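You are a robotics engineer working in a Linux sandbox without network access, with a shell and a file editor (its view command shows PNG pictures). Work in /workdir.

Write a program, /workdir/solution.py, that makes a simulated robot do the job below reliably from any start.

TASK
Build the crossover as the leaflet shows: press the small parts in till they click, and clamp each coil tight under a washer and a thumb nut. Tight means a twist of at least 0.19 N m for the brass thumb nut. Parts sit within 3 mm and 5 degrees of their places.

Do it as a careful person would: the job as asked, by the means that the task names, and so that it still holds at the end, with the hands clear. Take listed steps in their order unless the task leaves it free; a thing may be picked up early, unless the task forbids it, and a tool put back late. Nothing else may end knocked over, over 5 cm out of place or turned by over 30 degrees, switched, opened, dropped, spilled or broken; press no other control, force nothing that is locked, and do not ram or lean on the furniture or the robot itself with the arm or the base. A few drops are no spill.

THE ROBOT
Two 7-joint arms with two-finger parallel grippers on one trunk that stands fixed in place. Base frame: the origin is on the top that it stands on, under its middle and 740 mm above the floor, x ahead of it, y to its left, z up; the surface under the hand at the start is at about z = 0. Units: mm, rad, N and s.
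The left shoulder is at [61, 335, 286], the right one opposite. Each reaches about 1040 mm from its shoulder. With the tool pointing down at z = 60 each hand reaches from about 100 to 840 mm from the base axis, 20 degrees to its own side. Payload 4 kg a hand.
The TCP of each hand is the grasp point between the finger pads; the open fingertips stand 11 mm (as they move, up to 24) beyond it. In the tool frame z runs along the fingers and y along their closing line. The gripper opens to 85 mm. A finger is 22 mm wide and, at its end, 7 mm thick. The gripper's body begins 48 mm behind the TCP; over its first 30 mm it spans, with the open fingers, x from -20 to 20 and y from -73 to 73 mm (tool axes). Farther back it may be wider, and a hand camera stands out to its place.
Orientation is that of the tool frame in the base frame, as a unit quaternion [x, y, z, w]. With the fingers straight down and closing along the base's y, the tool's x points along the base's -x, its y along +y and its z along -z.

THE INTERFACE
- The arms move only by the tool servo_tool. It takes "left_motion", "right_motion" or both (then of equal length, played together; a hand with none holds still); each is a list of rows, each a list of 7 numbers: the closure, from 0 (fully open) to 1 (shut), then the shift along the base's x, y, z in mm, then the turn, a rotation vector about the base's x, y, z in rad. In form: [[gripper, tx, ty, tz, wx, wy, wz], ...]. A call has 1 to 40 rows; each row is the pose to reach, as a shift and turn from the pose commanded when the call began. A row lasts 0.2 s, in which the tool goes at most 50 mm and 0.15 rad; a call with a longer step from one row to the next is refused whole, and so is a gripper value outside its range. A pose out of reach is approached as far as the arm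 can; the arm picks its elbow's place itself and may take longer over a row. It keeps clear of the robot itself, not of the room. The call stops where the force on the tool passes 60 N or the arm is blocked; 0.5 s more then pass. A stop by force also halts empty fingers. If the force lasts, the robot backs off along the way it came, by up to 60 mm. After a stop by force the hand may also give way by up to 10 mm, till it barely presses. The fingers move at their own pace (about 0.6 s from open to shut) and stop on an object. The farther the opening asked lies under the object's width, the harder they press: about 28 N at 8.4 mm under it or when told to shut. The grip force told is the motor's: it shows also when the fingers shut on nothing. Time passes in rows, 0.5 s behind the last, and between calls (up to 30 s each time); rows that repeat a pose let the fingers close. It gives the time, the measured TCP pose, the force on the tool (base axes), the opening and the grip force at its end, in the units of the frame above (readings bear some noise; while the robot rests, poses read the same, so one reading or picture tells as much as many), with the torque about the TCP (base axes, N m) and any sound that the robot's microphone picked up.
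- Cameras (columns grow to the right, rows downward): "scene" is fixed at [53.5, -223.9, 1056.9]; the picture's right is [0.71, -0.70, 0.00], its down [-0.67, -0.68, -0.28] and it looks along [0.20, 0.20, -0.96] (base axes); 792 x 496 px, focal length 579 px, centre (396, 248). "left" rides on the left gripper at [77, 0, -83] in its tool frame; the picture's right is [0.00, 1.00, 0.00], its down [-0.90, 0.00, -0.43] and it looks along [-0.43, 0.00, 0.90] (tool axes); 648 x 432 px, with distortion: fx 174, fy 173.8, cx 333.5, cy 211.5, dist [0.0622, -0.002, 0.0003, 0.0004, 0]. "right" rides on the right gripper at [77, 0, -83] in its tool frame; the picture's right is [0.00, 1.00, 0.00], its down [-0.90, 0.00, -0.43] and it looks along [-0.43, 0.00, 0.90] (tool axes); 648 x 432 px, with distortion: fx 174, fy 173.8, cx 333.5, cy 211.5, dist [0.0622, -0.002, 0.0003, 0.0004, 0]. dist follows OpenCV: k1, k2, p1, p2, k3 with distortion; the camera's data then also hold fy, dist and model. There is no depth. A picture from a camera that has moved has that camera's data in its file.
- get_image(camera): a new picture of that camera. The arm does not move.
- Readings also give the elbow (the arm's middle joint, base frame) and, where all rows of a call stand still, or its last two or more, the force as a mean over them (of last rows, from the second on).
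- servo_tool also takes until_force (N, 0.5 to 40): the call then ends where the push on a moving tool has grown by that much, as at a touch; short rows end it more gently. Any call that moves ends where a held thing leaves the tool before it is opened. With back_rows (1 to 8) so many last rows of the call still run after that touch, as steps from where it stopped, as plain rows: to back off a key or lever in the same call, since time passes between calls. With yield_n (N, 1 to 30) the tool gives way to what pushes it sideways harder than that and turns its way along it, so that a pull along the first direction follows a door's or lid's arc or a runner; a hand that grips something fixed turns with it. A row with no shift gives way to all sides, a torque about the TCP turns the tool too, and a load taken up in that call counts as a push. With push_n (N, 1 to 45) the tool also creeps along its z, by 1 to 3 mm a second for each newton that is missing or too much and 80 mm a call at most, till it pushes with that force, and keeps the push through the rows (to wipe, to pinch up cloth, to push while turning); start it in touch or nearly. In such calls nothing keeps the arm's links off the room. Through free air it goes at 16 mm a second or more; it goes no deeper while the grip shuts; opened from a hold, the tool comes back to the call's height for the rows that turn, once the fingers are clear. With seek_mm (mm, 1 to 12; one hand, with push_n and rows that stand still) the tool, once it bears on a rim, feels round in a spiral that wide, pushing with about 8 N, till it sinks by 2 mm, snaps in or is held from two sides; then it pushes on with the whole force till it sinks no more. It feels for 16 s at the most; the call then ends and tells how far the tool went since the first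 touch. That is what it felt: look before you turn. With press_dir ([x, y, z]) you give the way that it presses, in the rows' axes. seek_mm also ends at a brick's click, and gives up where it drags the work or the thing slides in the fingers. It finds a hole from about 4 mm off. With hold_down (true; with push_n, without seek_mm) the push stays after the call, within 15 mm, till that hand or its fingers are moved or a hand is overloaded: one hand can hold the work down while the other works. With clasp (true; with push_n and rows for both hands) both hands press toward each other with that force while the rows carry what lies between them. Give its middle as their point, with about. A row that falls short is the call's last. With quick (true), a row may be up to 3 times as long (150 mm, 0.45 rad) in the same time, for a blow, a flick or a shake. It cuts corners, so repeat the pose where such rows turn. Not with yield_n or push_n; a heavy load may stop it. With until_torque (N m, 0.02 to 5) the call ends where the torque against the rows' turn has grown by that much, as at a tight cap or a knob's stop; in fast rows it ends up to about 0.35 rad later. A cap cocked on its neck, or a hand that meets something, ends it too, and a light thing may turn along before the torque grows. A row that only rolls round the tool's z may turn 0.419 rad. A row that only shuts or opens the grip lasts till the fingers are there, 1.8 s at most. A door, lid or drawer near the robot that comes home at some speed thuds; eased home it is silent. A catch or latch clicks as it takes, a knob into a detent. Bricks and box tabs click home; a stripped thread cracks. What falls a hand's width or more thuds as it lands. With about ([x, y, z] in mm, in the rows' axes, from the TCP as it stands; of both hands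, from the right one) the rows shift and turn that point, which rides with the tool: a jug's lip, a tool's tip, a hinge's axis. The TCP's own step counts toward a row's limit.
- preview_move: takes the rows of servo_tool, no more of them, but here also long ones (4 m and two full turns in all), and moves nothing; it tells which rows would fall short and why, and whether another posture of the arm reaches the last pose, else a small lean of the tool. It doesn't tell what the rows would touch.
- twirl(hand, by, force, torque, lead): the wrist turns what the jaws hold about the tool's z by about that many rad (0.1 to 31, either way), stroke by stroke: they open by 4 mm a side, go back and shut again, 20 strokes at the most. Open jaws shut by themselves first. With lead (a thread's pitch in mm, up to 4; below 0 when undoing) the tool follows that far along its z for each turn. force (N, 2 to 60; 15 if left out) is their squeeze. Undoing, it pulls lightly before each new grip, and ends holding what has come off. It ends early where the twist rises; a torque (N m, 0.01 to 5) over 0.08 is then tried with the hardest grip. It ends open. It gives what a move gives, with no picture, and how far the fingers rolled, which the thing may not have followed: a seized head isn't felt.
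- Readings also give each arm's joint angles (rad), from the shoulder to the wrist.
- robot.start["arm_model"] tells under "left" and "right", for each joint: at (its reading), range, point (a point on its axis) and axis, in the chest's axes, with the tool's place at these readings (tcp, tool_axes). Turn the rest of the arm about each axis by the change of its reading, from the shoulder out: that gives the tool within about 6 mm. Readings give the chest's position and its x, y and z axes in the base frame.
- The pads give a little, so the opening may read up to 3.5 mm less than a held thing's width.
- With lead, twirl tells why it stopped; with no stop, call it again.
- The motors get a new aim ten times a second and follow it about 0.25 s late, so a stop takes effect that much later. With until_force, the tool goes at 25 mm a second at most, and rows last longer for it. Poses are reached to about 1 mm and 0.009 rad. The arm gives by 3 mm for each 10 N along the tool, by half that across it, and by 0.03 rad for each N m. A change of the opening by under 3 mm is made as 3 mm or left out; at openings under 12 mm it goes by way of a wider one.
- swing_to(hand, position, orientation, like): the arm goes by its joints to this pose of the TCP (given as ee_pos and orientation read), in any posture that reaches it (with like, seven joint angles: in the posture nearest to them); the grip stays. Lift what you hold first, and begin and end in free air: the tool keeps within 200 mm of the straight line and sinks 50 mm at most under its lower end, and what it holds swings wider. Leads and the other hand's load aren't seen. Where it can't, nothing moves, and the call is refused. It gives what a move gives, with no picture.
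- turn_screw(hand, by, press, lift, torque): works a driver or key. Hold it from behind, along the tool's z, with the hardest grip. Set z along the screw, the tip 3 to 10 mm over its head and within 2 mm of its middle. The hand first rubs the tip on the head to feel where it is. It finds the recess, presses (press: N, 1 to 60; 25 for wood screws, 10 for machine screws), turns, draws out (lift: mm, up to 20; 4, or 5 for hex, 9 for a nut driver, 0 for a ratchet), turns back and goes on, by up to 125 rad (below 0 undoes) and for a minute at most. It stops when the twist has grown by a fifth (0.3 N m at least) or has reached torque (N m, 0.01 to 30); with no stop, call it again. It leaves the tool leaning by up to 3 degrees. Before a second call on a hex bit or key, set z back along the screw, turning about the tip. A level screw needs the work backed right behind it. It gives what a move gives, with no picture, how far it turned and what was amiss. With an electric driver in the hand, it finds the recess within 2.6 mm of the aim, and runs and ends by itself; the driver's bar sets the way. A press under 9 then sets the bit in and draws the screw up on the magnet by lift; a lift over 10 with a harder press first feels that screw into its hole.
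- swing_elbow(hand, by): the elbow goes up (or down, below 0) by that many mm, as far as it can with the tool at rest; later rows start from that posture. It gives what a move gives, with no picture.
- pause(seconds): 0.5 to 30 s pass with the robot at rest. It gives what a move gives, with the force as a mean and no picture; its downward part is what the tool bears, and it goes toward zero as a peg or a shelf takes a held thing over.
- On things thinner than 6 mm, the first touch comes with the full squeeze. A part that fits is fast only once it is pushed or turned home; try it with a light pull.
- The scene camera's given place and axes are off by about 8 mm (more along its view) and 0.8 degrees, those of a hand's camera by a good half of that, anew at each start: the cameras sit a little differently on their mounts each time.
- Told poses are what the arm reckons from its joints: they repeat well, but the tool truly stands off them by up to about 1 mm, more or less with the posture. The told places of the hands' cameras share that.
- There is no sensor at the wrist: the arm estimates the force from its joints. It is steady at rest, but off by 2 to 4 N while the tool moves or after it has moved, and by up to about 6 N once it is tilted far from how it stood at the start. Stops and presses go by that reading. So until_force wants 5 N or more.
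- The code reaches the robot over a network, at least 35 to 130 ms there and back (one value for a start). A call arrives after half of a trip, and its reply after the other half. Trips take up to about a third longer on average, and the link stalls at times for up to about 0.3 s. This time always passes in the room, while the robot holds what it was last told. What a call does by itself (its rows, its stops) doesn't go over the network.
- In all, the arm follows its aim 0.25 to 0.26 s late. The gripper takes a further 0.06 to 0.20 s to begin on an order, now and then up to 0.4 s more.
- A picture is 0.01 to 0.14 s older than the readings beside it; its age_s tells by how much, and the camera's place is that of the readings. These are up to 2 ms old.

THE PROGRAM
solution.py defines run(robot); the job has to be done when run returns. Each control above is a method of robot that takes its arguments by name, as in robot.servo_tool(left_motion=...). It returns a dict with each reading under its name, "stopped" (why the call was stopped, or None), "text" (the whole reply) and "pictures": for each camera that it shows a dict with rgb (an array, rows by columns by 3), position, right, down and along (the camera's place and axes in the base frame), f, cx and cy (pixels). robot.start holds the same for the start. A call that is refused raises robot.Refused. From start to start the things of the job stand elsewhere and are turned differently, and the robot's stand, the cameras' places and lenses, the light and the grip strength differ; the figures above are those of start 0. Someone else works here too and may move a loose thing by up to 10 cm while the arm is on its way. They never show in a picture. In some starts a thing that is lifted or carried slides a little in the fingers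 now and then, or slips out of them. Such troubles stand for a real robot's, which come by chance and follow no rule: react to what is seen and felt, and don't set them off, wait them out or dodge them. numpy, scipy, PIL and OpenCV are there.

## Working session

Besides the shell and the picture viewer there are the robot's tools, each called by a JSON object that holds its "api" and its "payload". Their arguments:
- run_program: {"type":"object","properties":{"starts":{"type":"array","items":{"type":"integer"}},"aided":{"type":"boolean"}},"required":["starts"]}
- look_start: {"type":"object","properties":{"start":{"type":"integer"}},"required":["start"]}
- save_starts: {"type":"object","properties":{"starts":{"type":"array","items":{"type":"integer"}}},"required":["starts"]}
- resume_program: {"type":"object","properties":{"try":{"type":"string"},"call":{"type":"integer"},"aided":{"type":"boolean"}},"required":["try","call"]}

Start 0 reads:
time: 0.0
left_ee_pos: [451.2, 92.4, 272.0]
left_orientation: [-0.001, 1.0, -0.001, 0.0]
left_contact_force: [0.0, 0.0, 0.0]
left_wrist_torque: [0.0, 0.0, 0.0]
left_grip_width: 85.1
left_grasp_force: 0.1
left_joint angles: [0.215, 0.431, -0.494, 1.478, 0.208, 1.283, 2.41]
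left_elbow: [231.0, 299.2, 669.1]
right_ee_pos: [465.9, -279.8, 320.9]
right_orientation: [0.0, 1.0, 0.001, 0.001]
right_contact_force: [0.0, 0.0, 0.0]
right_wrist_torque: [0.0, 0.0, 0.0]
right_grip_width: 85.1
right_grasp_force: 0.0
right_joint angles: [-0.705, 0.597, -1.417, 1.508, 0.59, 1.536, 2.438]
right_elbow: [229.9, -487.9, 637.1]
chest position: [-0.0, 0.3, 285.6]
chest axes: [[1.0, 0.0004, 0.0], [-0.0004, 1.0, 0.0], [0.0, 0.0, 1.0]]
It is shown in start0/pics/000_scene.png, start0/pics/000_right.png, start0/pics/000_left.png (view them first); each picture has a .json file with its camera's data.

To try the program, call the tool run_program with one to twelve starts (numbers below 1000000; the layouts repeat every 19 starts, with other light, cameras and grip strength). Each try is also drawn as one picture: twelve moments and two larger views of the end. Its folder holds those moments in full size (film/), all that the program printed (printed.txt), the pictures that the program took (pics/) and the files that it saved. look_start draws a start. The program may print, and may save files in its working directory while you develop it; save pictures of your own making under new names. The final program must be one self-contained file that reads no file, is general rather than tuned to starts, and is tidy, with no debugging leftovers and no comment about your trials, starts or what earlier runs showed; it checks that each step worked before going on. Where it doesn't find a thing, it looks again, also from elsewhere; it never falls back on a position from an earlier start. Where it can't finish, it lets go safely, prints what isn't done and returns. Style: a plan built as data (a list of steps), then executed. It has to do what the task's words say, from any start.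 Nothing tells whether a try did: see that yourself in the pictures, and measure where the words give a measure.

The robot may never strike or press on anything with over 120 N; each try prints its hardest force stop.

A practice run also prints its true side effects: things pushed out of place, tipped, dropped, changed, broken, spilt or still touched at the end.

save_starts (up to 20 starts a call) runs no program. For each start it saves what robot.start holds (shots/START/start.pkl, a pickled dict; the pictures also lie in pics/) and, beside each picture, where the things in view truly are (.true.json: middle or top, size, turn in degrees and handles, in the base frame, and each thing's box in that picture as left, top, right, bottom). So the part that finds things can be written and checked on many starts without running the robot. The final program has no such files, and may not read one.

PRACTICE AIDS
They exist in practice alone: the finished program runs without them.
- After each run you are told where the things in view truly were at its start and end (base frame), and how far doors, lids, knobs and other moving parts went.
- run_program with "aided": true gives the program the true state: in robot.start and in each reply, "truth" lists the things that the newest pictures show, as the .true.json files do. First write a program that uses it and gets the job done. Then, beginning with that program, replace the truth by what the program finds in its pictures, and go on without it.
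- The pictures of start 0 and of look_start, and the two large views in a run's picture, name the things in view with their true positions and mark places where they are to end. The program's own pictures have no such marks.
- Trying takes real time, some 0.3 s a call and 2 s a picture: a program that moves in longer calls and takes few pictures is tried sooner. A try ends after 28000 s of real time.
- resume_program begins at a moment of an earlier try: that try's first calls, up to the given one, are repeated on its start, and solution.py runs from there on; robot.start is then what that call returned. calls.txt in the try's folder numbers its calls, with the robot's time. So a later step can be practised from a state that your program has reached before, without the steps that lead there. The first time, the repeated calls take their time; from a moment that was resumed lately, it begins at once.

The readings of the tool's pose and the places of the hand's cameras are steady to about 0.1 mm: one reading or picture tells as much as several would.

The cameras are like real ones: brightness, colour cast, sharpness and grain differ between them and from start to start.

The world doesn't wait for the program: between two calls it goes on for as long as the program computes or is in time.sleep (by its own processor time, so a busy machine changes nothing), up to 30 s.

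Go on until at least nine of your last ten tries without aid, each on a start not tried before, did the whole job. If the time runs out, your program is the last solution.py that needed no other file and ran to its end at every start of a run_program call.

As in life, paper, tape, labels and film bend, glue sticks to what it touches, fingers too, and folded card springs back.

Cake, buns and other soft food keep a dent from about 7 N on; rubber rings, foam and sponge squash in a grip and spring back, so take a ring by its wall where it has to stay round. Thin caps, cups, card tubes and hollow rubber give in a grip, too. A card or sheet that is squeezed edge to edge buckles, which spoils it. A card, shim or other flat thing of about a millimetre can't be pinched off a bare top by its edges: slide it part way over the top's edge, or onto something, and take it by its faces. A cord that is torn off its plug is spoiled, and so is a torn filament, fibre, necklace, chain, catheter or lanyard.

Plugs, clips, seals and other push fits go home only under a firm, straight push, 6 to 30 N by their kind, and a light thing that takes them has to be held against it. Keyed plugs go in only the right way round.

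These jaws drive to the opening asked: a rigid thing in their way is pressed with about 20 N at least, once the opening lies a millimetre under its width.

```bash
cd /workdir; ls -laR . | head -50; for f in start0/pics/*.json; do echo $f; cat $f; echo; done; nproc; free -g
```

```text
.:
total 16
drwxr-xr-x  4 agent agent 4096 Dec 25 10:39 .
drwxr-xr-x 22 root  root  4096 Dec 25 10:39 ..
drwxr-xr-x  2 agent agent 4096 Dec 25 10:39 pics
drwxr-xr-x  3 agent agent 4096 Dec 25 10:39 start0

./pics:
total 8
drwxr-xr-x 2 agent agent 4096 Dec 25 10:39 .
drwxr-xr-x 4 agent agent 4096 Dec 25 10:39 ..

./start0:
total 12
drwxr-xr-x 3 agent agent 4096 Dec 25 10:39 .
drwxr-xr-x 4 agent agent 4096 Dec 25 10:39 ..
drwxr-xr-x 2 agent agent 4096 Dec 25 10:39 pics

./start0/pics:
total 1516
drwxr-xr-x 2 agent agent   4096 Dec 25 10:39 .
drwxr-xr-x 3 agent agent   4096 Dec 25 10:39 ..
-rw-r--r-- 1 agent agent    266 Jan  1  1970 000_left.json
-rw-r--r-- 1 agent agent 418246 Jan  1  1970 000_left.png
-rw-r--r-- 1 agent agent    266 Jan  1  1970 000_right.json
-rw-r--r-- 1 agent agent 438706 Jan  1  1970 000_right.png
-rw-r--r-- 1 agent agent    195 Jan  1  1970 000_scene.json
-rw-r--r-- 1 agent agent 666636 Jan  1  1970 000_scene.png
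start0/pics/000_left.json
{"position": [375.2, 93.4, 354.7], "right": [0.0, 1.0, -0.0019], "down": [0.9027, 0.0007, 0.4303], "along": [0.4303, -0.0017, -0.9027], "f": 174.0, "cx": 333.5, "cy": 211.5, "fy": 173.8, "dist": [0.0622, -0.002, 0.0003, 0.0004, 0], "model": "radial", "age_s": 0.022}
start0/pics/000_right.json
{"position": [388.7, -280.1, 404.2], "right": [0.0006, 1.0, 0.001], "down": [0.902, -0.001, 0.4317], "along": [0.4317, 0.0007, -0.902], "f": 174.0, "cx": 333.5, "cy": 211.5, "fy": 173.8, "dist": [0.0622, -0.002, 0.0003, 0.0004, 0], "model": "radial", "age_s": 0.042}
start0/pics/000_scene.json
{"position": [53.5, -223.9, 1056.9], "right": [0.7118, -0.7024, 0.0], "down": [-0.6741, -0.683, -0.2812], "along": [0.1975, 0.2002, -0.9596], "f": 579.4, "cx": 396.0, "cy": 248.0, "age_s": 0.103}
2
               total        used        free      shared  buff/cache   available
Mem:               3           0           3           0           0           3
Swap:              0           0           0
```

View /workdir/start0/pics/000_scene.png

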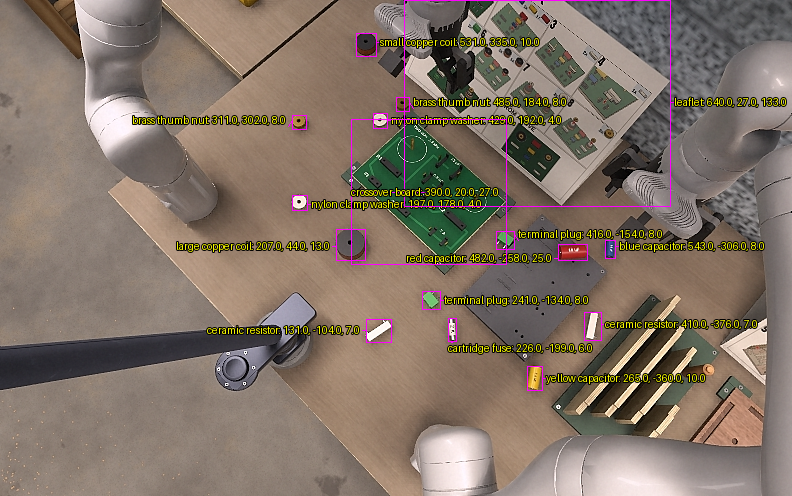

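View /workdir/start0/pics/000_right.png

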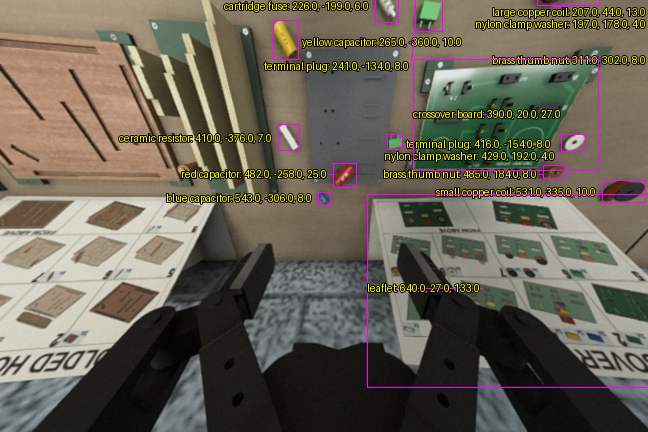

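View /workdir/start0/pics/000_left.png

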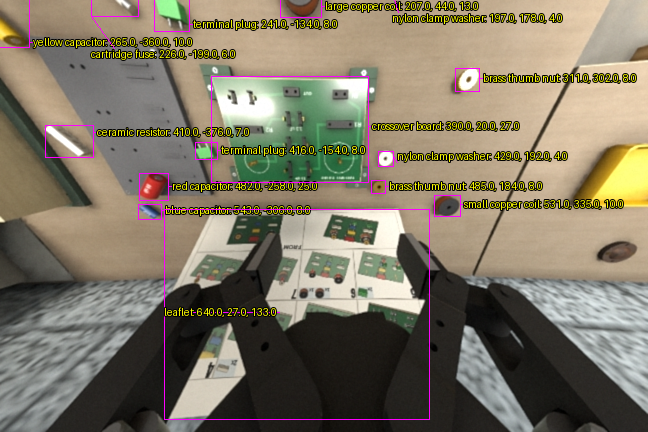

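{"api": "save_starts", "payload": {"starts": [0,1,2,3,4,5,6,7,8,9,10,11,12,13,14,15,16,17,18]}}

```text
shots/0: start.pkl, pics/000_scene.true.json, pics/000_right.true.json, pics/000_left.true.json
shots/1: start.pkl, pics/000_scene.true.json, pics/000_right.true.json, pics/000_left.true.json
shots/2: start.pkl, pics/000_scene.true.json, pics/000_right.true.json, pics/000_left.true.json
shots/3: start.pkl, pics/000_scene.true.json, pics/000_right.true.json, pics/000_left.true.json
shots/4: start.pkl, pics/000_scene.true.json, pics/000_right.true.json, pics/000_left.true.json
shots/5: start.pkl, pics/000_scene.true.json, pics/000_right.true.json, pics/000_left.true.json
shots/6: start.pkl, pics/000_scene.true.json, pics/000_right.true.json, pics/000_left.true.json
shots/7: start.pkl, pics/000_scene.true.json, pics/000_right.true.json, pics/000_left.true.json
shots/8: start.pkl, pics/000_scene.true.json, pics/000_right.true.json, pics/000_left.true.json
shots/9: start.pkl, pics/000_scene.true.json, pics/000_right.true.json, pics/000_left.true.json
shots/10: start.pkl, pics/000_scene.true.json, pics/000_right.true.json, pics/000_left.true.json
shots/11: start.pkl, pics/000_scene.true.json, pics/000_right.true.json, pics/000_left.true.json
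shots/12: start.pkl, pics/000_scene.true.json, pics/000_right.true.json, pics/000_left.true.json
shots/13: start.pkl, pics/000_scene.true.json, pics/000_right.true.json, pics/000_left.true.json
shots/14: start.pkl, pics/000_scene.true.json, pics/000_right.true.json, pics/000_left.true.json
shots/15: start.pkl, pics/000_scene.true.json, pics/000_right.true.json, pics/000_left.true.json
shots/16: start.pkl, pics/000_scene.true.json, pics/000_right.true.json, pics/000_left.true.json
shots/17: start.pkl, pics/000_scene.true.json, pics/000_right.true.json, pics/000_left.true.json
shots/18: start.pkl, pics/000_scene.true.json, pics/000_right.true.json, pics/000_left.true.json
```

```bash
cd /workdir; ls -R shots/0; cat shots/0/pics/000_scene.true.json; python3 -c "
import pickle
d=pickle.load(open('shots/0/start.pkl','rb'))
for k,v in d.items():
    if k=='pictures':
        for c,p in v.items(): print(c,{a:(b if a!='rgb' else b.shape) for a,b in p.items()})
    else: print(k,repr(v))
"; python3 -c "import cv2,scipy,numpy,sys;print(cv2.__version__,scipy.__version__,numpy.__version__,sys.version)"; pip list 2>/dev/null
```

```text
shots/0:
pics
start.pkl

shots/0/pics:
000_left.json
000_left.png
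000_left.true.json
000_right.json
000_right.png
000_right.true.json
000_scene.json
000_scene.png
000_scene.true.json
{"time_s": 0.0, "things": [{"name": "large copper coil", "centre": [207.0, 44.0, 13.0], "size": [54.0, 54.0, 26.0], "yaw": 41.0, "tilt": 0, "foot_top_z": [0.0, 26.0], "box": [336, 229, 365, 260]}, {"name": "nylon clamp washer", "centre": [429.0, 192.0, 4.0], "size": [28.0, 28.0, 8.0], "yaw": -27.0, "tilt": 0, "foot_top_z": [0.0, 8.0], "box": [373, 113, 387, 128]}, {"name": "small copper coil", "centre": [531.0, 335.0, 10.0], "size": [42.0, 42.0, 20.0], "yaw": 8.0, "tilt": 0, "foot_top_z": [0.0, 20.0], "box": [356, 33, 376, 56]}, {"name": "nylon clamp washer", "centre": [197.0, 178.0, 4.0], "size": [28.0, 28.0, 8.0], "yaw": -165.0, "tilt": 0, "foot_top_z": [0.0, 8.0], "box": [292, 195, 307, 210]}, {"name": "brass thumb nut", "centre": [485.0, 184.0, 8.0], "size": [26.0, 26.0, 15.0], "yaw": 79.0, "tilt": 0, "foot_top_z": [0.0, 15.0], "box": [396, 97, 409, 111]}, {"name": "brass thumb nut", "centre": [311.0, 302.0, 8.0], "size": [26.0, 26.0, 15.0], "yaw": 37.0, "tilt": 0, "foot_top_z": [0.0, 15.0], "box": [292, 115, 306, 129]}, {"name": "red capacitor", "centre": [482.0, -258.0, 25.0], "size": [46.0, 26.0, 26.0], "yaw": -42.0, "tilt": 0, "foot_top_z": [12.0, 38.0], "box": [558, 244, 587, 260]}, {"name": "yellow capacitor", "centre": [265.0, -360.0, 10.0], "size": [38.0, 20.0, 20.0], "yaw": -149.0, "tilt": 0, "foot_top_z": [0.0, 20.0], "box": [527, 366, 542, 390]}, {"name": "blue capacitor", "centre": [543.0, -306.0, 8.0], "size": [30.0, 16.0, 16.0], "yaw": -144.0, "tilt": 0, "foot_top_z": [0.0, 16.0], "box": [605, 240, 615, 258]}, {"name": "cartridge fuse", "centre": [226.0, -199.0, 6.0], "size": [38.0, 12.0, 12.0], "yaw": -132.0, "tilt": 0, "foot_top_z": [0.0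, 12.0], "box": [448, 318, 456, 341]}, {"name": "ceramic resistor", "centre": [410.0, -376.0, 7.0], "size": [48.0, 13.0, 21.0], "yaw": -151.0, "tilt": 90, "foot_top_z": [0.0, 13.0], "box": [584, 312, 601, 340]}, {"name": "ceramic resistor", "centre": [131.0, -104.0, 7.0], "size": [48.0, 13.0, 21.0], "yaw": -11.0, "tilt": 90, "foot_top_z": [0.0, 13.0], "box": [366, 319, 391, 342]}, {"name": "terminal plug", "centre": [241.0, -134.0, 8.0], "size": [27.0, 15.0, 26.0], "yaw": -97.0, "tilt": 90, "foot_top_z": [0.0, 15.0], "box": [422, 291, 440, 309]}, {"name": "terminal plug", "centre": [416.0, -154.0, 8.0], "size": [27.0, 15.0, 26.0], "yaw": 99.0, "tilt": 90, "foot_top_z": [0.0, 15.0], "box": [496, 231, 514, 249]}, {"name": "leaflet", "centre": [640.0, 27.0, 133.0], "size": [420.0, 193.0, 265.0], "yaw": -89.0, "tilt": 0, "foot_top_z": [0.0, 265.0], "box": [404, 0, 670, 206]}, {"name": "crossover board", "centre": [390.0, 20.0, 27.0], "size": [250.0, 170.0, 53.0], "yaw": -90.0, "tilt": 0, "foot_top_z": [0.0, 53.0], "box": [351, 119, 506, 264]}]}stopped None
text 'time: 0.0\nleft_ee_pos: [451.2, 92.4, 272.0]\nleft_orientation: [-0.001, 1.0, -0.001, 0.0]\nleft_contact_force: [0.0, 0.0, 0.0]\nleft_wrist_torque: [0.0, 0.0, 0.0]\nleft_grip_width: 85.1\nleft_grasp_force: 0.1\nleft_joint angles: [0.215, 0.431, -0.494, 1.478, 0.208, 1.283, 2.41]\nleft_elbow: [231.0, 299.2, 669.1]\nright_ee_pos: [465.9, -279.8, 320.9]\nright_orientation: [0.0, 1.0, 0.001, 0.001]\nright_contact_force: [0.0, 0.0, 0.0]\nright_wrist_torque: [0.0, 0.0, 0.0]\nright_grip_width: 85.1\nright_grasp_force: 0.0\nright_joint angles: [-0.705, 0.597, -1.417, 1.508, 0.59, 1.536, 2.438]\nright_elbow: [229.9, -487.9, 637.1]\nchest position: [-0.0, 0.3, 285.6]\nchest axes: [[1.0, 0.0004, 0.0], [-0.0004, 1.0, 0.0], [0.0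, 0.0, 1.0]]'
time 0.0
left_ee_pos [451.2, 92.4, 272.0]
left_orientation [-0.001, 1.0, -0.001, 0.0]
left_contact_force [0.0, 0.0, 0.0]
left_wrist_torque [0.0, 0.0, 0.0]
left_grip_width 85.1
left_grasp_force 0.1
left_joint angles [0.215, 0.431, -0.494, 1.478, 0.208, 1.283, 2.41]
left_elbow [231.0, 299.2, 669.1]
right_ee_pos [465.9, -279.8, 320.9]
right_orientation [0.0, 1.0, 0.001, 0.001]
right_contact_force [0.0, 0.0, 0.0]
right_wrist_torque [0.0, 0.0, 0.0]
right_grip_width 85.1
right_grasp_force 0.0
right_joint angles [-0.705, 0.597, -1.417, 1.508, 0.59, 1.536, 2.438]
right_elbow [229.9, -487.9, 637.1]
chest position [-0.0, 0.3, 285.6]
chest axes [[1.0, 0.0004, 0.0], [-0.0004, 1.0, 0.0], [0.0, 0.0, 1.0]]
scene {'position': array([  53.5, -223.9, 1056.9]), 'right': array([ 0.7118, -0.7024,  0.    ]), 'down': array([-0.6741, -0.683 , -0.2812]), 'along': array([ 0.1975,  0.2002, -0.9596]), 'f': 579.4, 'cx': 396.0, 'cy': 248.0, 'age_s': 0.103, 'rgb': (496, 792, 3)}
right {'position': array([ 388.7, -280.1,  404.2]), 'right': array([6.e-04, 1.e+00, 1.e-03]), 'down': array([ 0.902 , -0.001 ,  0.4317]), 'along': array([ 4.317e-01,  7.000e-04, -9.020e-01]), 'f': 174.0, 'cx': 333.5, 'cy': 211.5, 'fy': 173.8, 'dist': array([ 0.0622, -0.002 ,  0.0003,  0.0004,  0.    ]), 'model': 'radial', 'age_s': 0.042, 'rgb': (432, 648, 3)}
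left {'position': array([375.2,  93.4, 354.7]), 'right': array([ 0.    ,  1.    , -0.0019]), 'down': array([9.027e-01, 7.000e-04, 4.303e-01]), 'along': array([ 0.4303, -0.0017, -0.9027]), 'f': 174.0, 'cx': 333.5, 'cy': 211.5, 'fy': 173.8, 'dist': array([ 0.0622, -0.002 ,  0.0003,  0.0004,  0.    ]), 'model': 'radial', 'age_s': 0.022, 'rgb': (432, 648, 3)}
arm_model {'left': {'at': [0.21537, 0.43179, -0.49393, 1.47829, 0.20717, 1.28282, 2.41082], 'range': [[-3.05433, 3.05433], [-2.19911, 2.19911], [-3.05433, 3.05433], [0.03491, 2.53073], [-3.05433, 3.05433], [-2.04204, 2.04204], [-3.05433, 3.05433]], 'point': [[60.0, 330.0, -128.3], [61.1, 335.3, 0.0], [148.5, 322.7, 191.1], [230.7, 298.9, 383.4], [375.8, 160.7, 325.7], [451.4, 92.8, 295.7], [451.2, 92.4, 128.3]], 'axis': [[0.0, 0.0, -1.0], [0.2137, 0.9769, 0.0], [0.4089, -0.0895, 0.9082], [0.6088, 0.7681, -0.1984], [0.7147, -0.6396, -0.283], [0.6666, 0.7454, -0.0012], [0.0, -0.0017, -1.0]], 'slides': [False, False, False, False, False, False, False], 'tcp': [451.3, 92.2, -13.8], 'tool_axes': [[-1.0, -0.0012, 0.0], [-0.0012, 1.0, -0.0017], [0.0, -0.0017, -1.0]]}, 'right': {'at': [-0.70441, 0.59743, -1.41721, 1.50744, 0.58992, 1.53554, 2.43822], 'range': [[-3.05433, 3.05433], [-2.19911, 2.19911], [-3.05433, 3.05433], [0.03491, 2.53073], [-3.05433, 3.05433], [-2.04204, 2.04204], [-3.05433, 3.05433]], 'point': [[60.0, -330.0, -128.3], [56.5, -334.1, 0.0], [142.6, -415.6, 174.0], [229.4, -488.1, 351.4], [384.9, -349.2, 348.0], [465.5, -280.6, 344.5], [465.6, -280.2, 177.0]], 'axis': [[0.0, 0.0, 1.0], [0.6476, 0.762, 0.0], [-0.4287, 0.3643, -0.8268], [-0.5235, 0.6456, 0.5559], [-0.762, -0.6467, 0.0335], [-0.6471, 0.7624, -0.0001], [-0.0014, -0.001, 1.0]], 'slides': [False, False, False, False, False, False, False], 'tcp': [465.8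, -280.1, 35.0], 'tool_axes': [[-1.0, -0.0005, -0.0014], [-0.0005, 1.0, 0.001], [0.0014, 0.001, -1.0]]}}
4.12.0 1.16.1 2.3.5 3.13.15 (main, Aug  5 2026, 12:25:43) [GCC 15.3.0]
```

View /workdir/shots/0/pics/000_scene.png

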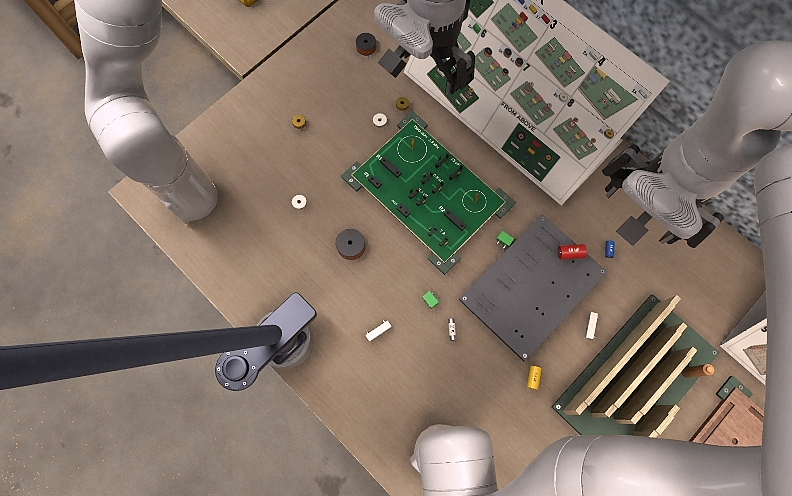

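```bash
cd /workdir; mkdir -p v; python3 -c "
import cv2,numpy as np
for k,grp in enumerate([range(1,7),range(7,13),range(13,19)]):
    ims=[]
    for s in grp:
        im=cv2.imread(f'shots/{s}/pics/000_scene.png'); cv2.putText(im,str(s),(5,25),0,1,(0,255,255),2); ims.append(im)
    cv2.imwrite(f'v/m{k}.png',np.vstack([np.hstack(ims[i:i+2]) for i in (0,2,4)]))
import json
for s in range(19):
    T={}
    seen=set();L=[]
    for c in ('scene','left','right'):
        for t in json.load(open(f'shots/{s}/pics/000_{c}.true.json'))['things']:
            key=(t['name'],tuple(t['centre']))
            if key in seen: continue
            seen.add(key);L.append((t,c))
    print('---',s,len(L))
    for t,c in sorted(L,key=lambda t:t[0]['name']): print('  ',t['name'],[int(x) for x in t['centre']],int(t['yaw']),t['tilt'],c if c!='scene' else '', {k:v for k,v in t.items() if k not in ('name','centre','yaw','tilt','box','size','foot_top_z')} or '',end=';')
    print()
"
```

```text
--- 0 16
   blue capacitor [543, -306, 8] -144 0  ;   brass thumb nut [485, 184, 8] 79 0  ;   brass thumb nut [311, 302, 8] 37 0  ;   cartridge fuse [226, -199, 6] -132 0  ;   ceramic resistor [410, -376, 7] -151 90  ;   ceramic resistor [131, -104, 7] -11 90  ;   crossover board [390, 20, 27] -90 0  ;   large copper coil [207, 44, 13] 41 0  ;   leaflet [640, 27, 133] -89 0  ;   nylon clamp washer [429, 192, 4] -27 0  ;   nylon clamp washer [197, 178, 4] -165 0  ;   red capacitor [482, -258, 25] -42 0  ;   small copper coil [531, 335, 10] 8 0  ;   terminal plug [241, -134, 8] -97 90  ;   terminal plug [416, -154, 8] 99 90  ;   yellow capacitor [265, -360, 10] -149 0  ;
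--- 1 16
   blue capacitor [210, -73, 8] 83 0  ;   brass thumb nut [395, 264, 8] -106 0  ;   brass thumb nut [319, 292, 8] 85 0  ;   cartridge fuse [169, 91, 6] 129 0  ;   ceramic resistor [369, -387, 7] -100 90  ;   ceramic resistor [172, -183, 7] -140 90  ;   large copper coil [573, 322, 13] 1 0  ;   leaflet [633, 0, 133] -90 0  ;   nylon clamp washer [283, 225, 4] -77 0  ;   nylon clamp washer [245, 38, 4] -25 0  ;   red capacitor [306, -364, 13] -52 27  ;   small copper coil [181, 238, 10] 122 0  ;   spine board [390, -436, 50] 0 0  ;   terminal plug [172, -283, 8] -18 90  ;   terminal plug [250, -107, 8] 179 90  ;   yellow capacitor [396, -314, 22] -177 0  ;
--- 2 16
   blue capacitor [262, 158, 8] 18 0  ;   brass thumb nut [319, 371, 8] 130 0  ;   brass thumb nut [204, 316, 8] 74 0  ;   cartridge fuse [201, -42, 6] 19 0  ;   ceramic resistor [574, -242, 7] -167 90  ;   ceramic resistor [262, -288, 7] 128 90  ;   large copper coil [429, 313, 13] -39 0  ;   leaflet [627, 155, 133] -91 0  ;   nylon clamp washer [200, 248, 4] 100 0  ;   nylon clamp washer [266, 404, 4] -149 0  ;   red capacitor [395, -23, 13] 1 153  ;   small copper coil [563, 438, 10] -21 0  ;   spine board [390, -336, 50] 0 0  ;   terminal plug [335, -273, 8] -109 90  ;   terminal plug [612, -104, 8] 47 90  ;   yellow capacitor [217, -163, 10] 170 0  ;
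--- 3 16
   blue capacitor [287, -176, 20] 117 0  ;   brass thumb nut [149, 258, 8] 72 0  ;   brass thumb nut [403, 336, 8] -141 0  ;   cartridge fuse [458, 181, 6] 124 0  ;   ceramic resistor [391, -306, 7] -10 90  ;   ceramic resistor [164, -35, 7] -21 90  ;   crossover board [340, 70, 27] -90 0  ;   large copper coil [499, 393, 13] -94 0  ;   leaflet [589, 70, 133] -90 0  ;   nylon clamp washer [461, 17, 4] 84 0  ;   nylon clamp washer [317, 403, 4] -49 0  ;   red capacitor [431, -85, 13] -177 135  ;   small copper coil [321, 242, 10] -39 0  ;   terminal plug [128, -250, 8] -109 90  ;   terminal plug [566, -181, 8] 120 90  ;   yellow capacitor [217, 79, 10] 40 0  ;
--- 4 16
   blue capacitor [573, -282, 8] 170 0  ;   brass thumb nut [267, -25, 8] 23 0  ;   brass thumb nut [408, 199, 8] -81 0  ;   cartridge fuse [186, -264, 6] -7 0  ;   ceramic resistor [478, -145, 7] -99 90  ;   ceramic resistor [523, -243, 7] -97 90  ;   crossover board [390, 20, 27] -90 0  ;   large copper coil [333, 247, 13] 89 0  ;   leaflet [639, 29, 133] -89 0  ;   nylon clamp washer [432, 355, 4] -145 0  ;   nylon clamp washer [471, 306, 4] -2 0  ;   red capacitor [543, -326, 13] 84 130  ;   small copper coil [321, 337, 10] -169 0  ;   terminal plug [389, -139, 8] 149 90  ;   terminal plug [561, -394, 8] 122 90  ;   yellow capacitor [206, -135, 10] -76 0  ;
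--- 5 16
   blue capacitor [537, -302, 8] -156 0  ;   brass thumb nut [259, 292, 8] 76 0  ;   brass thumb nut [233, 346, 8] -163 0  ;   cartridge fuse [355, -318, 18] -2 0  ;   ceramic resistor [221, -254, 7] 110 90  ;   end board [390, -472, 50] 0 0  ;   large copper coil [239, 112, 13] -73 0  ;   leaflet [617, 40, 133] -89 0  ;   nylon clamp washer [232, 201, 4] 65 0  ;   nylon clamp washer [605, 296, 4] 127 0  ;   red capacitor [258, 3, 13] -120 0  ;   small copper coil [151, 332, 10] -115 0  ;   spine board [390, -436, 50] 0 0  ;   terminal plug [303, -373, 8] -42 90  ;   terminal plug [246, -121, 8] -89 90  ;   yellow capacitor [445, -274, 22] 83 0  ;
--- 6 16
   blue capacitor [248, -72, 8] -62 0  ;   brass thumb nut [109, 227, 8] 145 0  ;   brass thumb nut [298, 189, 8] 138 0  ;   cartridge fuse [338, -249, 18] -165 0  ;   ceramic resistor [211, -336, 7] 92 90  ;   ceramic resistor [247, -150, 7] 93 90  ;   end board [390, -472, 50] 0 0  ;   large copper coil [403, 394, 13] 5 0  ;   nylon clamp washer [419, 318, 4] -166 0  ;   nylon clamp washer [246, -20, 4] 83 0  ;   red capacitor [470, -370, 13] 65 0  ;   small copper coil [296, 310, 10] -159 0  ;   spine board [390, -436, 50] 0 0  ;   terminal plug [181, -180, 8] 4 90  ;   terminal plug [296, -345, 8] -53 90  ;   yellow capacitor [463, -273, 22] 139 0  ;
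--- 7 16
   blue capacitor [447, -224, 20] 179 0  ;   brass thumb nut [474, 316, 8] -99 0  ;   brass thumb nut [449, 215, 8] 137 0  ;   cartridge fuse [374, -144, 6] -117 0  ;   ceramic resistor [173, -313, 7] 20 90  ;   ceramic resistor [76, -130, 7] 88 90  ;   large copper coil [252, 63, 13] -59 0  ;   leaflet [635, 32, 133] -92 0  ;   nylon clamp washer [305, 384, 4] -145 0  ;   nylon clamp washer [177, 325, 4] 163 0  ;   red capacitor [430, -355, 13] 150 0  ;   small copper coil [309, 201, 10] 149 0  ;   spine board [390, -436, 50] 0 0  ;   terminal plug [574, -372, 8] 48 90  ;   terminal plug [604, -231, 8] 131 90  ;   yellow capacitor [479, -285, 22] -94 0  ;
--- 8 16
   blue capacitor [496, -309, 8] -114 0  ;   brass thumb nut [319, 405, 8] 159 0  ;   brass thumb nut [166, 196, 8] -149 0  ;   cartridge fuse [233, 17, 6] 51 132  ;   ceramic resistor [179, -148, 7] -99 90  ;   ceramic resistor [477, -169, 7] 149 90  ;   crossover board [340, 20, 27] -90 0  ;   large copper coil [94, 65, 13] -165 0  ;   leaflet [568, 95, 133] -99 0  ;   nylon clamp washer [223, 174, 4] -174 0  ;   nylon clamp washer [195, 39, 4] 41 0  ;   red capacitor [408, -388, 13] -2 0  ;   small copper coil [249, 340, 10] -86 0  ;   terminal plug [117, -4, 8] -143 90  ;   terminal plug [255, -363, 8] -105 90  ;   yellow capacitor [209, -354, 10] 88 0  ;
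--- 9 16
   blue capacitor [346, -182, 20] 95 0  ;   brass thumb nut [471, 419, 8] -116 0  ;   brass thumb nut [189, 60, 8] 25 0  ;   cartridge fuse [469, -74, 6] 99 0  ;   ceramic resistor [321, -311, 7] -66 90  ;   ceramic resistor [521, -237, 7] 126 90  ;   large copper coil [316, 241, 13] 82 0  ;   leaflet [594, 46, 133] -90 0  ;   nylon clamp washer [192, 218, 4] 82 0  ;   nylon clamp washer [439, 311, 4] -7 0  ;   red capacitor [257, -92, 13] 90 9  ;   small copper coil [221, 363, 10] 2 0  ;   spine board [340, -386, 50] 0 0  ;   terminal plug [380, -321, 8] -60 90  ;   terminal plug [603, -277, 8] 126 90  ;   yellow capacitor [197, -56, 10] -92 0  ;
--- 10 16
   blue capacitor [252, -419, 8] 24 0  ;   brass thumb nut [405, 266, 8] -67 0  ;   brass thumb nut [357, 180, 8] 31 0  ;   cartridge fuse [161, -45, 6] 105 0  ;   ceramic resistor [563, -377, 7] -11 90  ;   ceramic resistor [356, -419, 7] -138 90  ;   crossover board [340, -30, 27] -90 0  ;   large copper coil [482, 282, 13] -178 0  ;   leaflet [567, -25, 133] -87 0  ;   nylon clamp washer [309, 249, 4] 41 0  ;   nylon clamp washer [270, 355, 4] -45 0  ;   red capacitor [409, -313, 25] 22 0  ;   small copper coil [265, 147, 10] 66 0  ;   terminal plug [199, -197, 8] 28 90  ;   terminal plug [175, -338, 8] 123 90  ;   yellow capacitor [311, -288, 22] 166 0  ;
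--- 11 16
   blue capacitor [185, 95, 8] 179 0  ;   brass thumb nut [353, 319, 8] 51 0  ;   brass thumb nut [176, 232, 8] -105 0  ;   cartridge fuse [299, -337, 6] -11 0  ;   ceramic resistor [169, -29, 7] 51 90  ;   ceramic resistor [128, -229, 7] -161 90  ;   end board [340, -422, 50] 0 0  ;   large copper coil [251, 324, 13] 31 0  ;   leaflet [579, 34, 133] -93 0  ;   nylon clamp washer [150, 48, 4] -59 0  ;   red capacitor [512, -237, 13] 103 0  ;   small copper coil [429, 459, 10] -15 0  ;   spine board [340, -386, 50] 0 0  ;   terminal plug [136, -159, 8] -38 90  ;   terminal plug [78, -23, 8] 122 90  ;   yellow capacitor [281, -226, 22] 173 0  ;
--- 12 16
   blue capacitor [330, -295, 8] 174 0  ;   brass thumb nut [204, 190, 8] -25 0  ;   brass thumb nut [112, 150, 8] -135 0  ;   cartridge fuse [626, -182, 6] 86 0  ;   ceramic resistor [525, -306, 7] 129 90  ;   ceramic resistor [463, -37, 7] -168 90  ;   end board [610, -341, 50] 45 0  ;   large copper coil [205, 391, 13] -135 0  ;   leaflet [444, 181, 133] -45 0  ;   nylon clamp washer [78, -71, 4] -109 0  ;   nylon clamp washer [174, 315, 4] 45 0  ;   red capacitor [613, -98, 13] -114 0  ;   spine board [584, -315, 50] 45 0  ;   terminal plug [156, -197, 8] -172 90  ;   terminal plug [316, -361, 8] -122 90  ;   yellow capacitor [549, -232, 10] 37 0  ;
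--- 13 16
   blue capacitor [480, -318, 8] -29 0  ;   brass thumb nut [291, 322, 8] 94 0  ;   brass thumb nut [421, 237, 8] -67 0  ;   cartridge fuse [194, -362, 6] -74 0  ;   ceramic resistor [471, 84, 7] -82 90  ;   ceramic resistor [133, -250, 7] -20 90  ;   crossover board [340, 20, 27] -90 0  ;   large copper coil [351, 200, 13] -33 0  ;   leaflet [594, 79, 133] -90 0  ;   nylon clamp washer [156, 129, 4] 115 0  ;   nylon clamp washer [492, 350, 4] 169 0  ;   red capacitor [362, -385, 13] 47 0  ;   small copper coil [93, 42, 10] -49 0  ;   terminal plug [210, 18, 8] -159 90  ;   terminal plug [135, -60, 8] 8 90  ;   yellow capacitor [440, -382, 10] -97 0  ;
--- 14 16
   blue capacitor [296, -145, 20] 87 0  ;   brass thumb nut [471, 286, 8] 59 0  ;   brass thumb nut [508, 395, 8] -81 0  ;   cartridge fuse [457, -157, 18] 109 0  ;   ceramic resistor [182, -65, 7] 89 90  ;   ceramic resistor [203, -177, 7] -102 90  ;   end board [390, -372, 50] 0 0  ;   large copper coil [203, 72, 13] -156 0  ;   nylon clamp washer [210, 458, 4] -97 0  ;   nylon clamp washer [305, 293, 4] -42 0  ;   red capacitor [235, -16, 13] 74 0  ;   small copper coil [532, 469, 10] -31 0  ;   spine board [390, -336, 50] 0 0  ;   terminal plug [652, -192, 8] 95 90  ;   terminal plug [319, -265, 8] 7 90  ;   yellow capacitor [406, -254, 10] 145 0  ;
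--- 15 16
   blue capacitor [519, -193, 8] 107 0  ;   brass thumb nut [495, 349, 8] 65 0  ;   brass thumb nut [284, 250, 8] -54 0  ;   cartridge fuse [463, -267, 18] 10 0  ;   ceramic resistor [482, -104, 7] 171 90  ;   ceramic resistor [225, -9, 7] -169 90  ;   large copper coil [360, 285, 13] 71 0  ;   leaflet [639, 86, 133] -89 0  ;   nylon clamp washer [211, 252, 4] 127 0  ;   nylon clamp washer [274, 115, 4] -8 0  ;   red capacitor [285, -298, 20] 91 19  ;   small copper coil [333, 454, 10] 3 0  ;   spine board [390, -386, 50] 0 0  ;   terminal plug [593, -287, 8] 118 90  ;   terminal plug [143, -127, 8] -158 90  ;   yellow capacitor [229, -234, 10] -17 0  ;
--- 16 16
   blue capacitor [466, -400, 8] -120 0  ;   brass thumb nut [153, 133, 8] -38 0  ;   brass thumb nut [126, 265, 8] -156 0  ;   cartridge fuse [290, -345, 18] -155 0  ;   ceramic resistor [106, -62, 7] -109 90  ;   ceramic resistor [513, -318, 7] -17 90  ;   large copper coil [409, 328, 13] 80 0  ;   leaflet [591, -2, 133] -89 0  ;   nylon clamp washer [270, 250, 4] -131 0  ;   nylon clamp washer [172, 79, 4] -57 0  ;   red capacitor [195, -239, 13] -70 0  ;   small copper coil [360, 149, 10] -18 0  ;   spine board [340, -486, 50] 0 0  ;   terminal plug [216, -79, 8] -135 90  ;   terminal plug [297, -204, 8] 12 90  ;   yellow capacitor [353, -414, 10] 113 0  ;
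--- 17 16
   blue capacitor [320, -130, 20] -129 0  ;   brass thumb nut [266, 409, 8] -14 0  ;   brass thumb nut [157, 147, 8] 79 0  ;   cartridge fuse [167, -151, 6] 62 160  ;   ceramic resistor [411, -100, 7] -9 90  ;   ceramic resistor [383, -316, 7] 148 90  ;   end board [340, -422, 50] 0 0  ;   large copper coil [474, 301, 13] -67 0  ;   nylon clamp washer [320, 453, 4] 99 0  ;   nylon clamp washer [277, 240, 4] -30 0  ;   red capacitor [200, -281, 13] 57 9  ;   small copper coil [423, 392, 10] -94 0  ;   spine board [340, -386, 50] 0 0  ;   terminal plug [546, -273, 8] -82 90  ;   terminal plug [169, -73, 8] -49 90  ;   yellow capacitor [225, 74, 10] -78 0  ;
--- 18 16
   blue capacitor [563, -326, 8] -158 0  ;   brass thumb nut [203, -35, 8] -79 0  ;   brass thumb nut [402, 191, 8] -34 0  ;   cartridge fuse [219, -79, 6] -3 0  ;   ceramic resistor [199, -174, 7] 106 90  ;   crossover board [390, 20, 27] -90 0  ;   large copper coil [534, 337, 13] -177 0  ;   leaflet [617, 14, 133] -85 0  ;   nylon clamp washer [369, 240, 4] -98 0  ;   nylon clamp washer [432, 310, 4] -119 0  ;   red capacitor [444, -262, 25] -154 0  ;   small copper coil [287, 200, 10] 139 0  ;   spine board [390, -436, 50] 0 0  ;   terminal plug [569, -382, 8] -173 90  ;   terminal plug [558, -240, 8] 139 90  ;   yellow capacitor [367, -363, 10] 171 0  ;
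```

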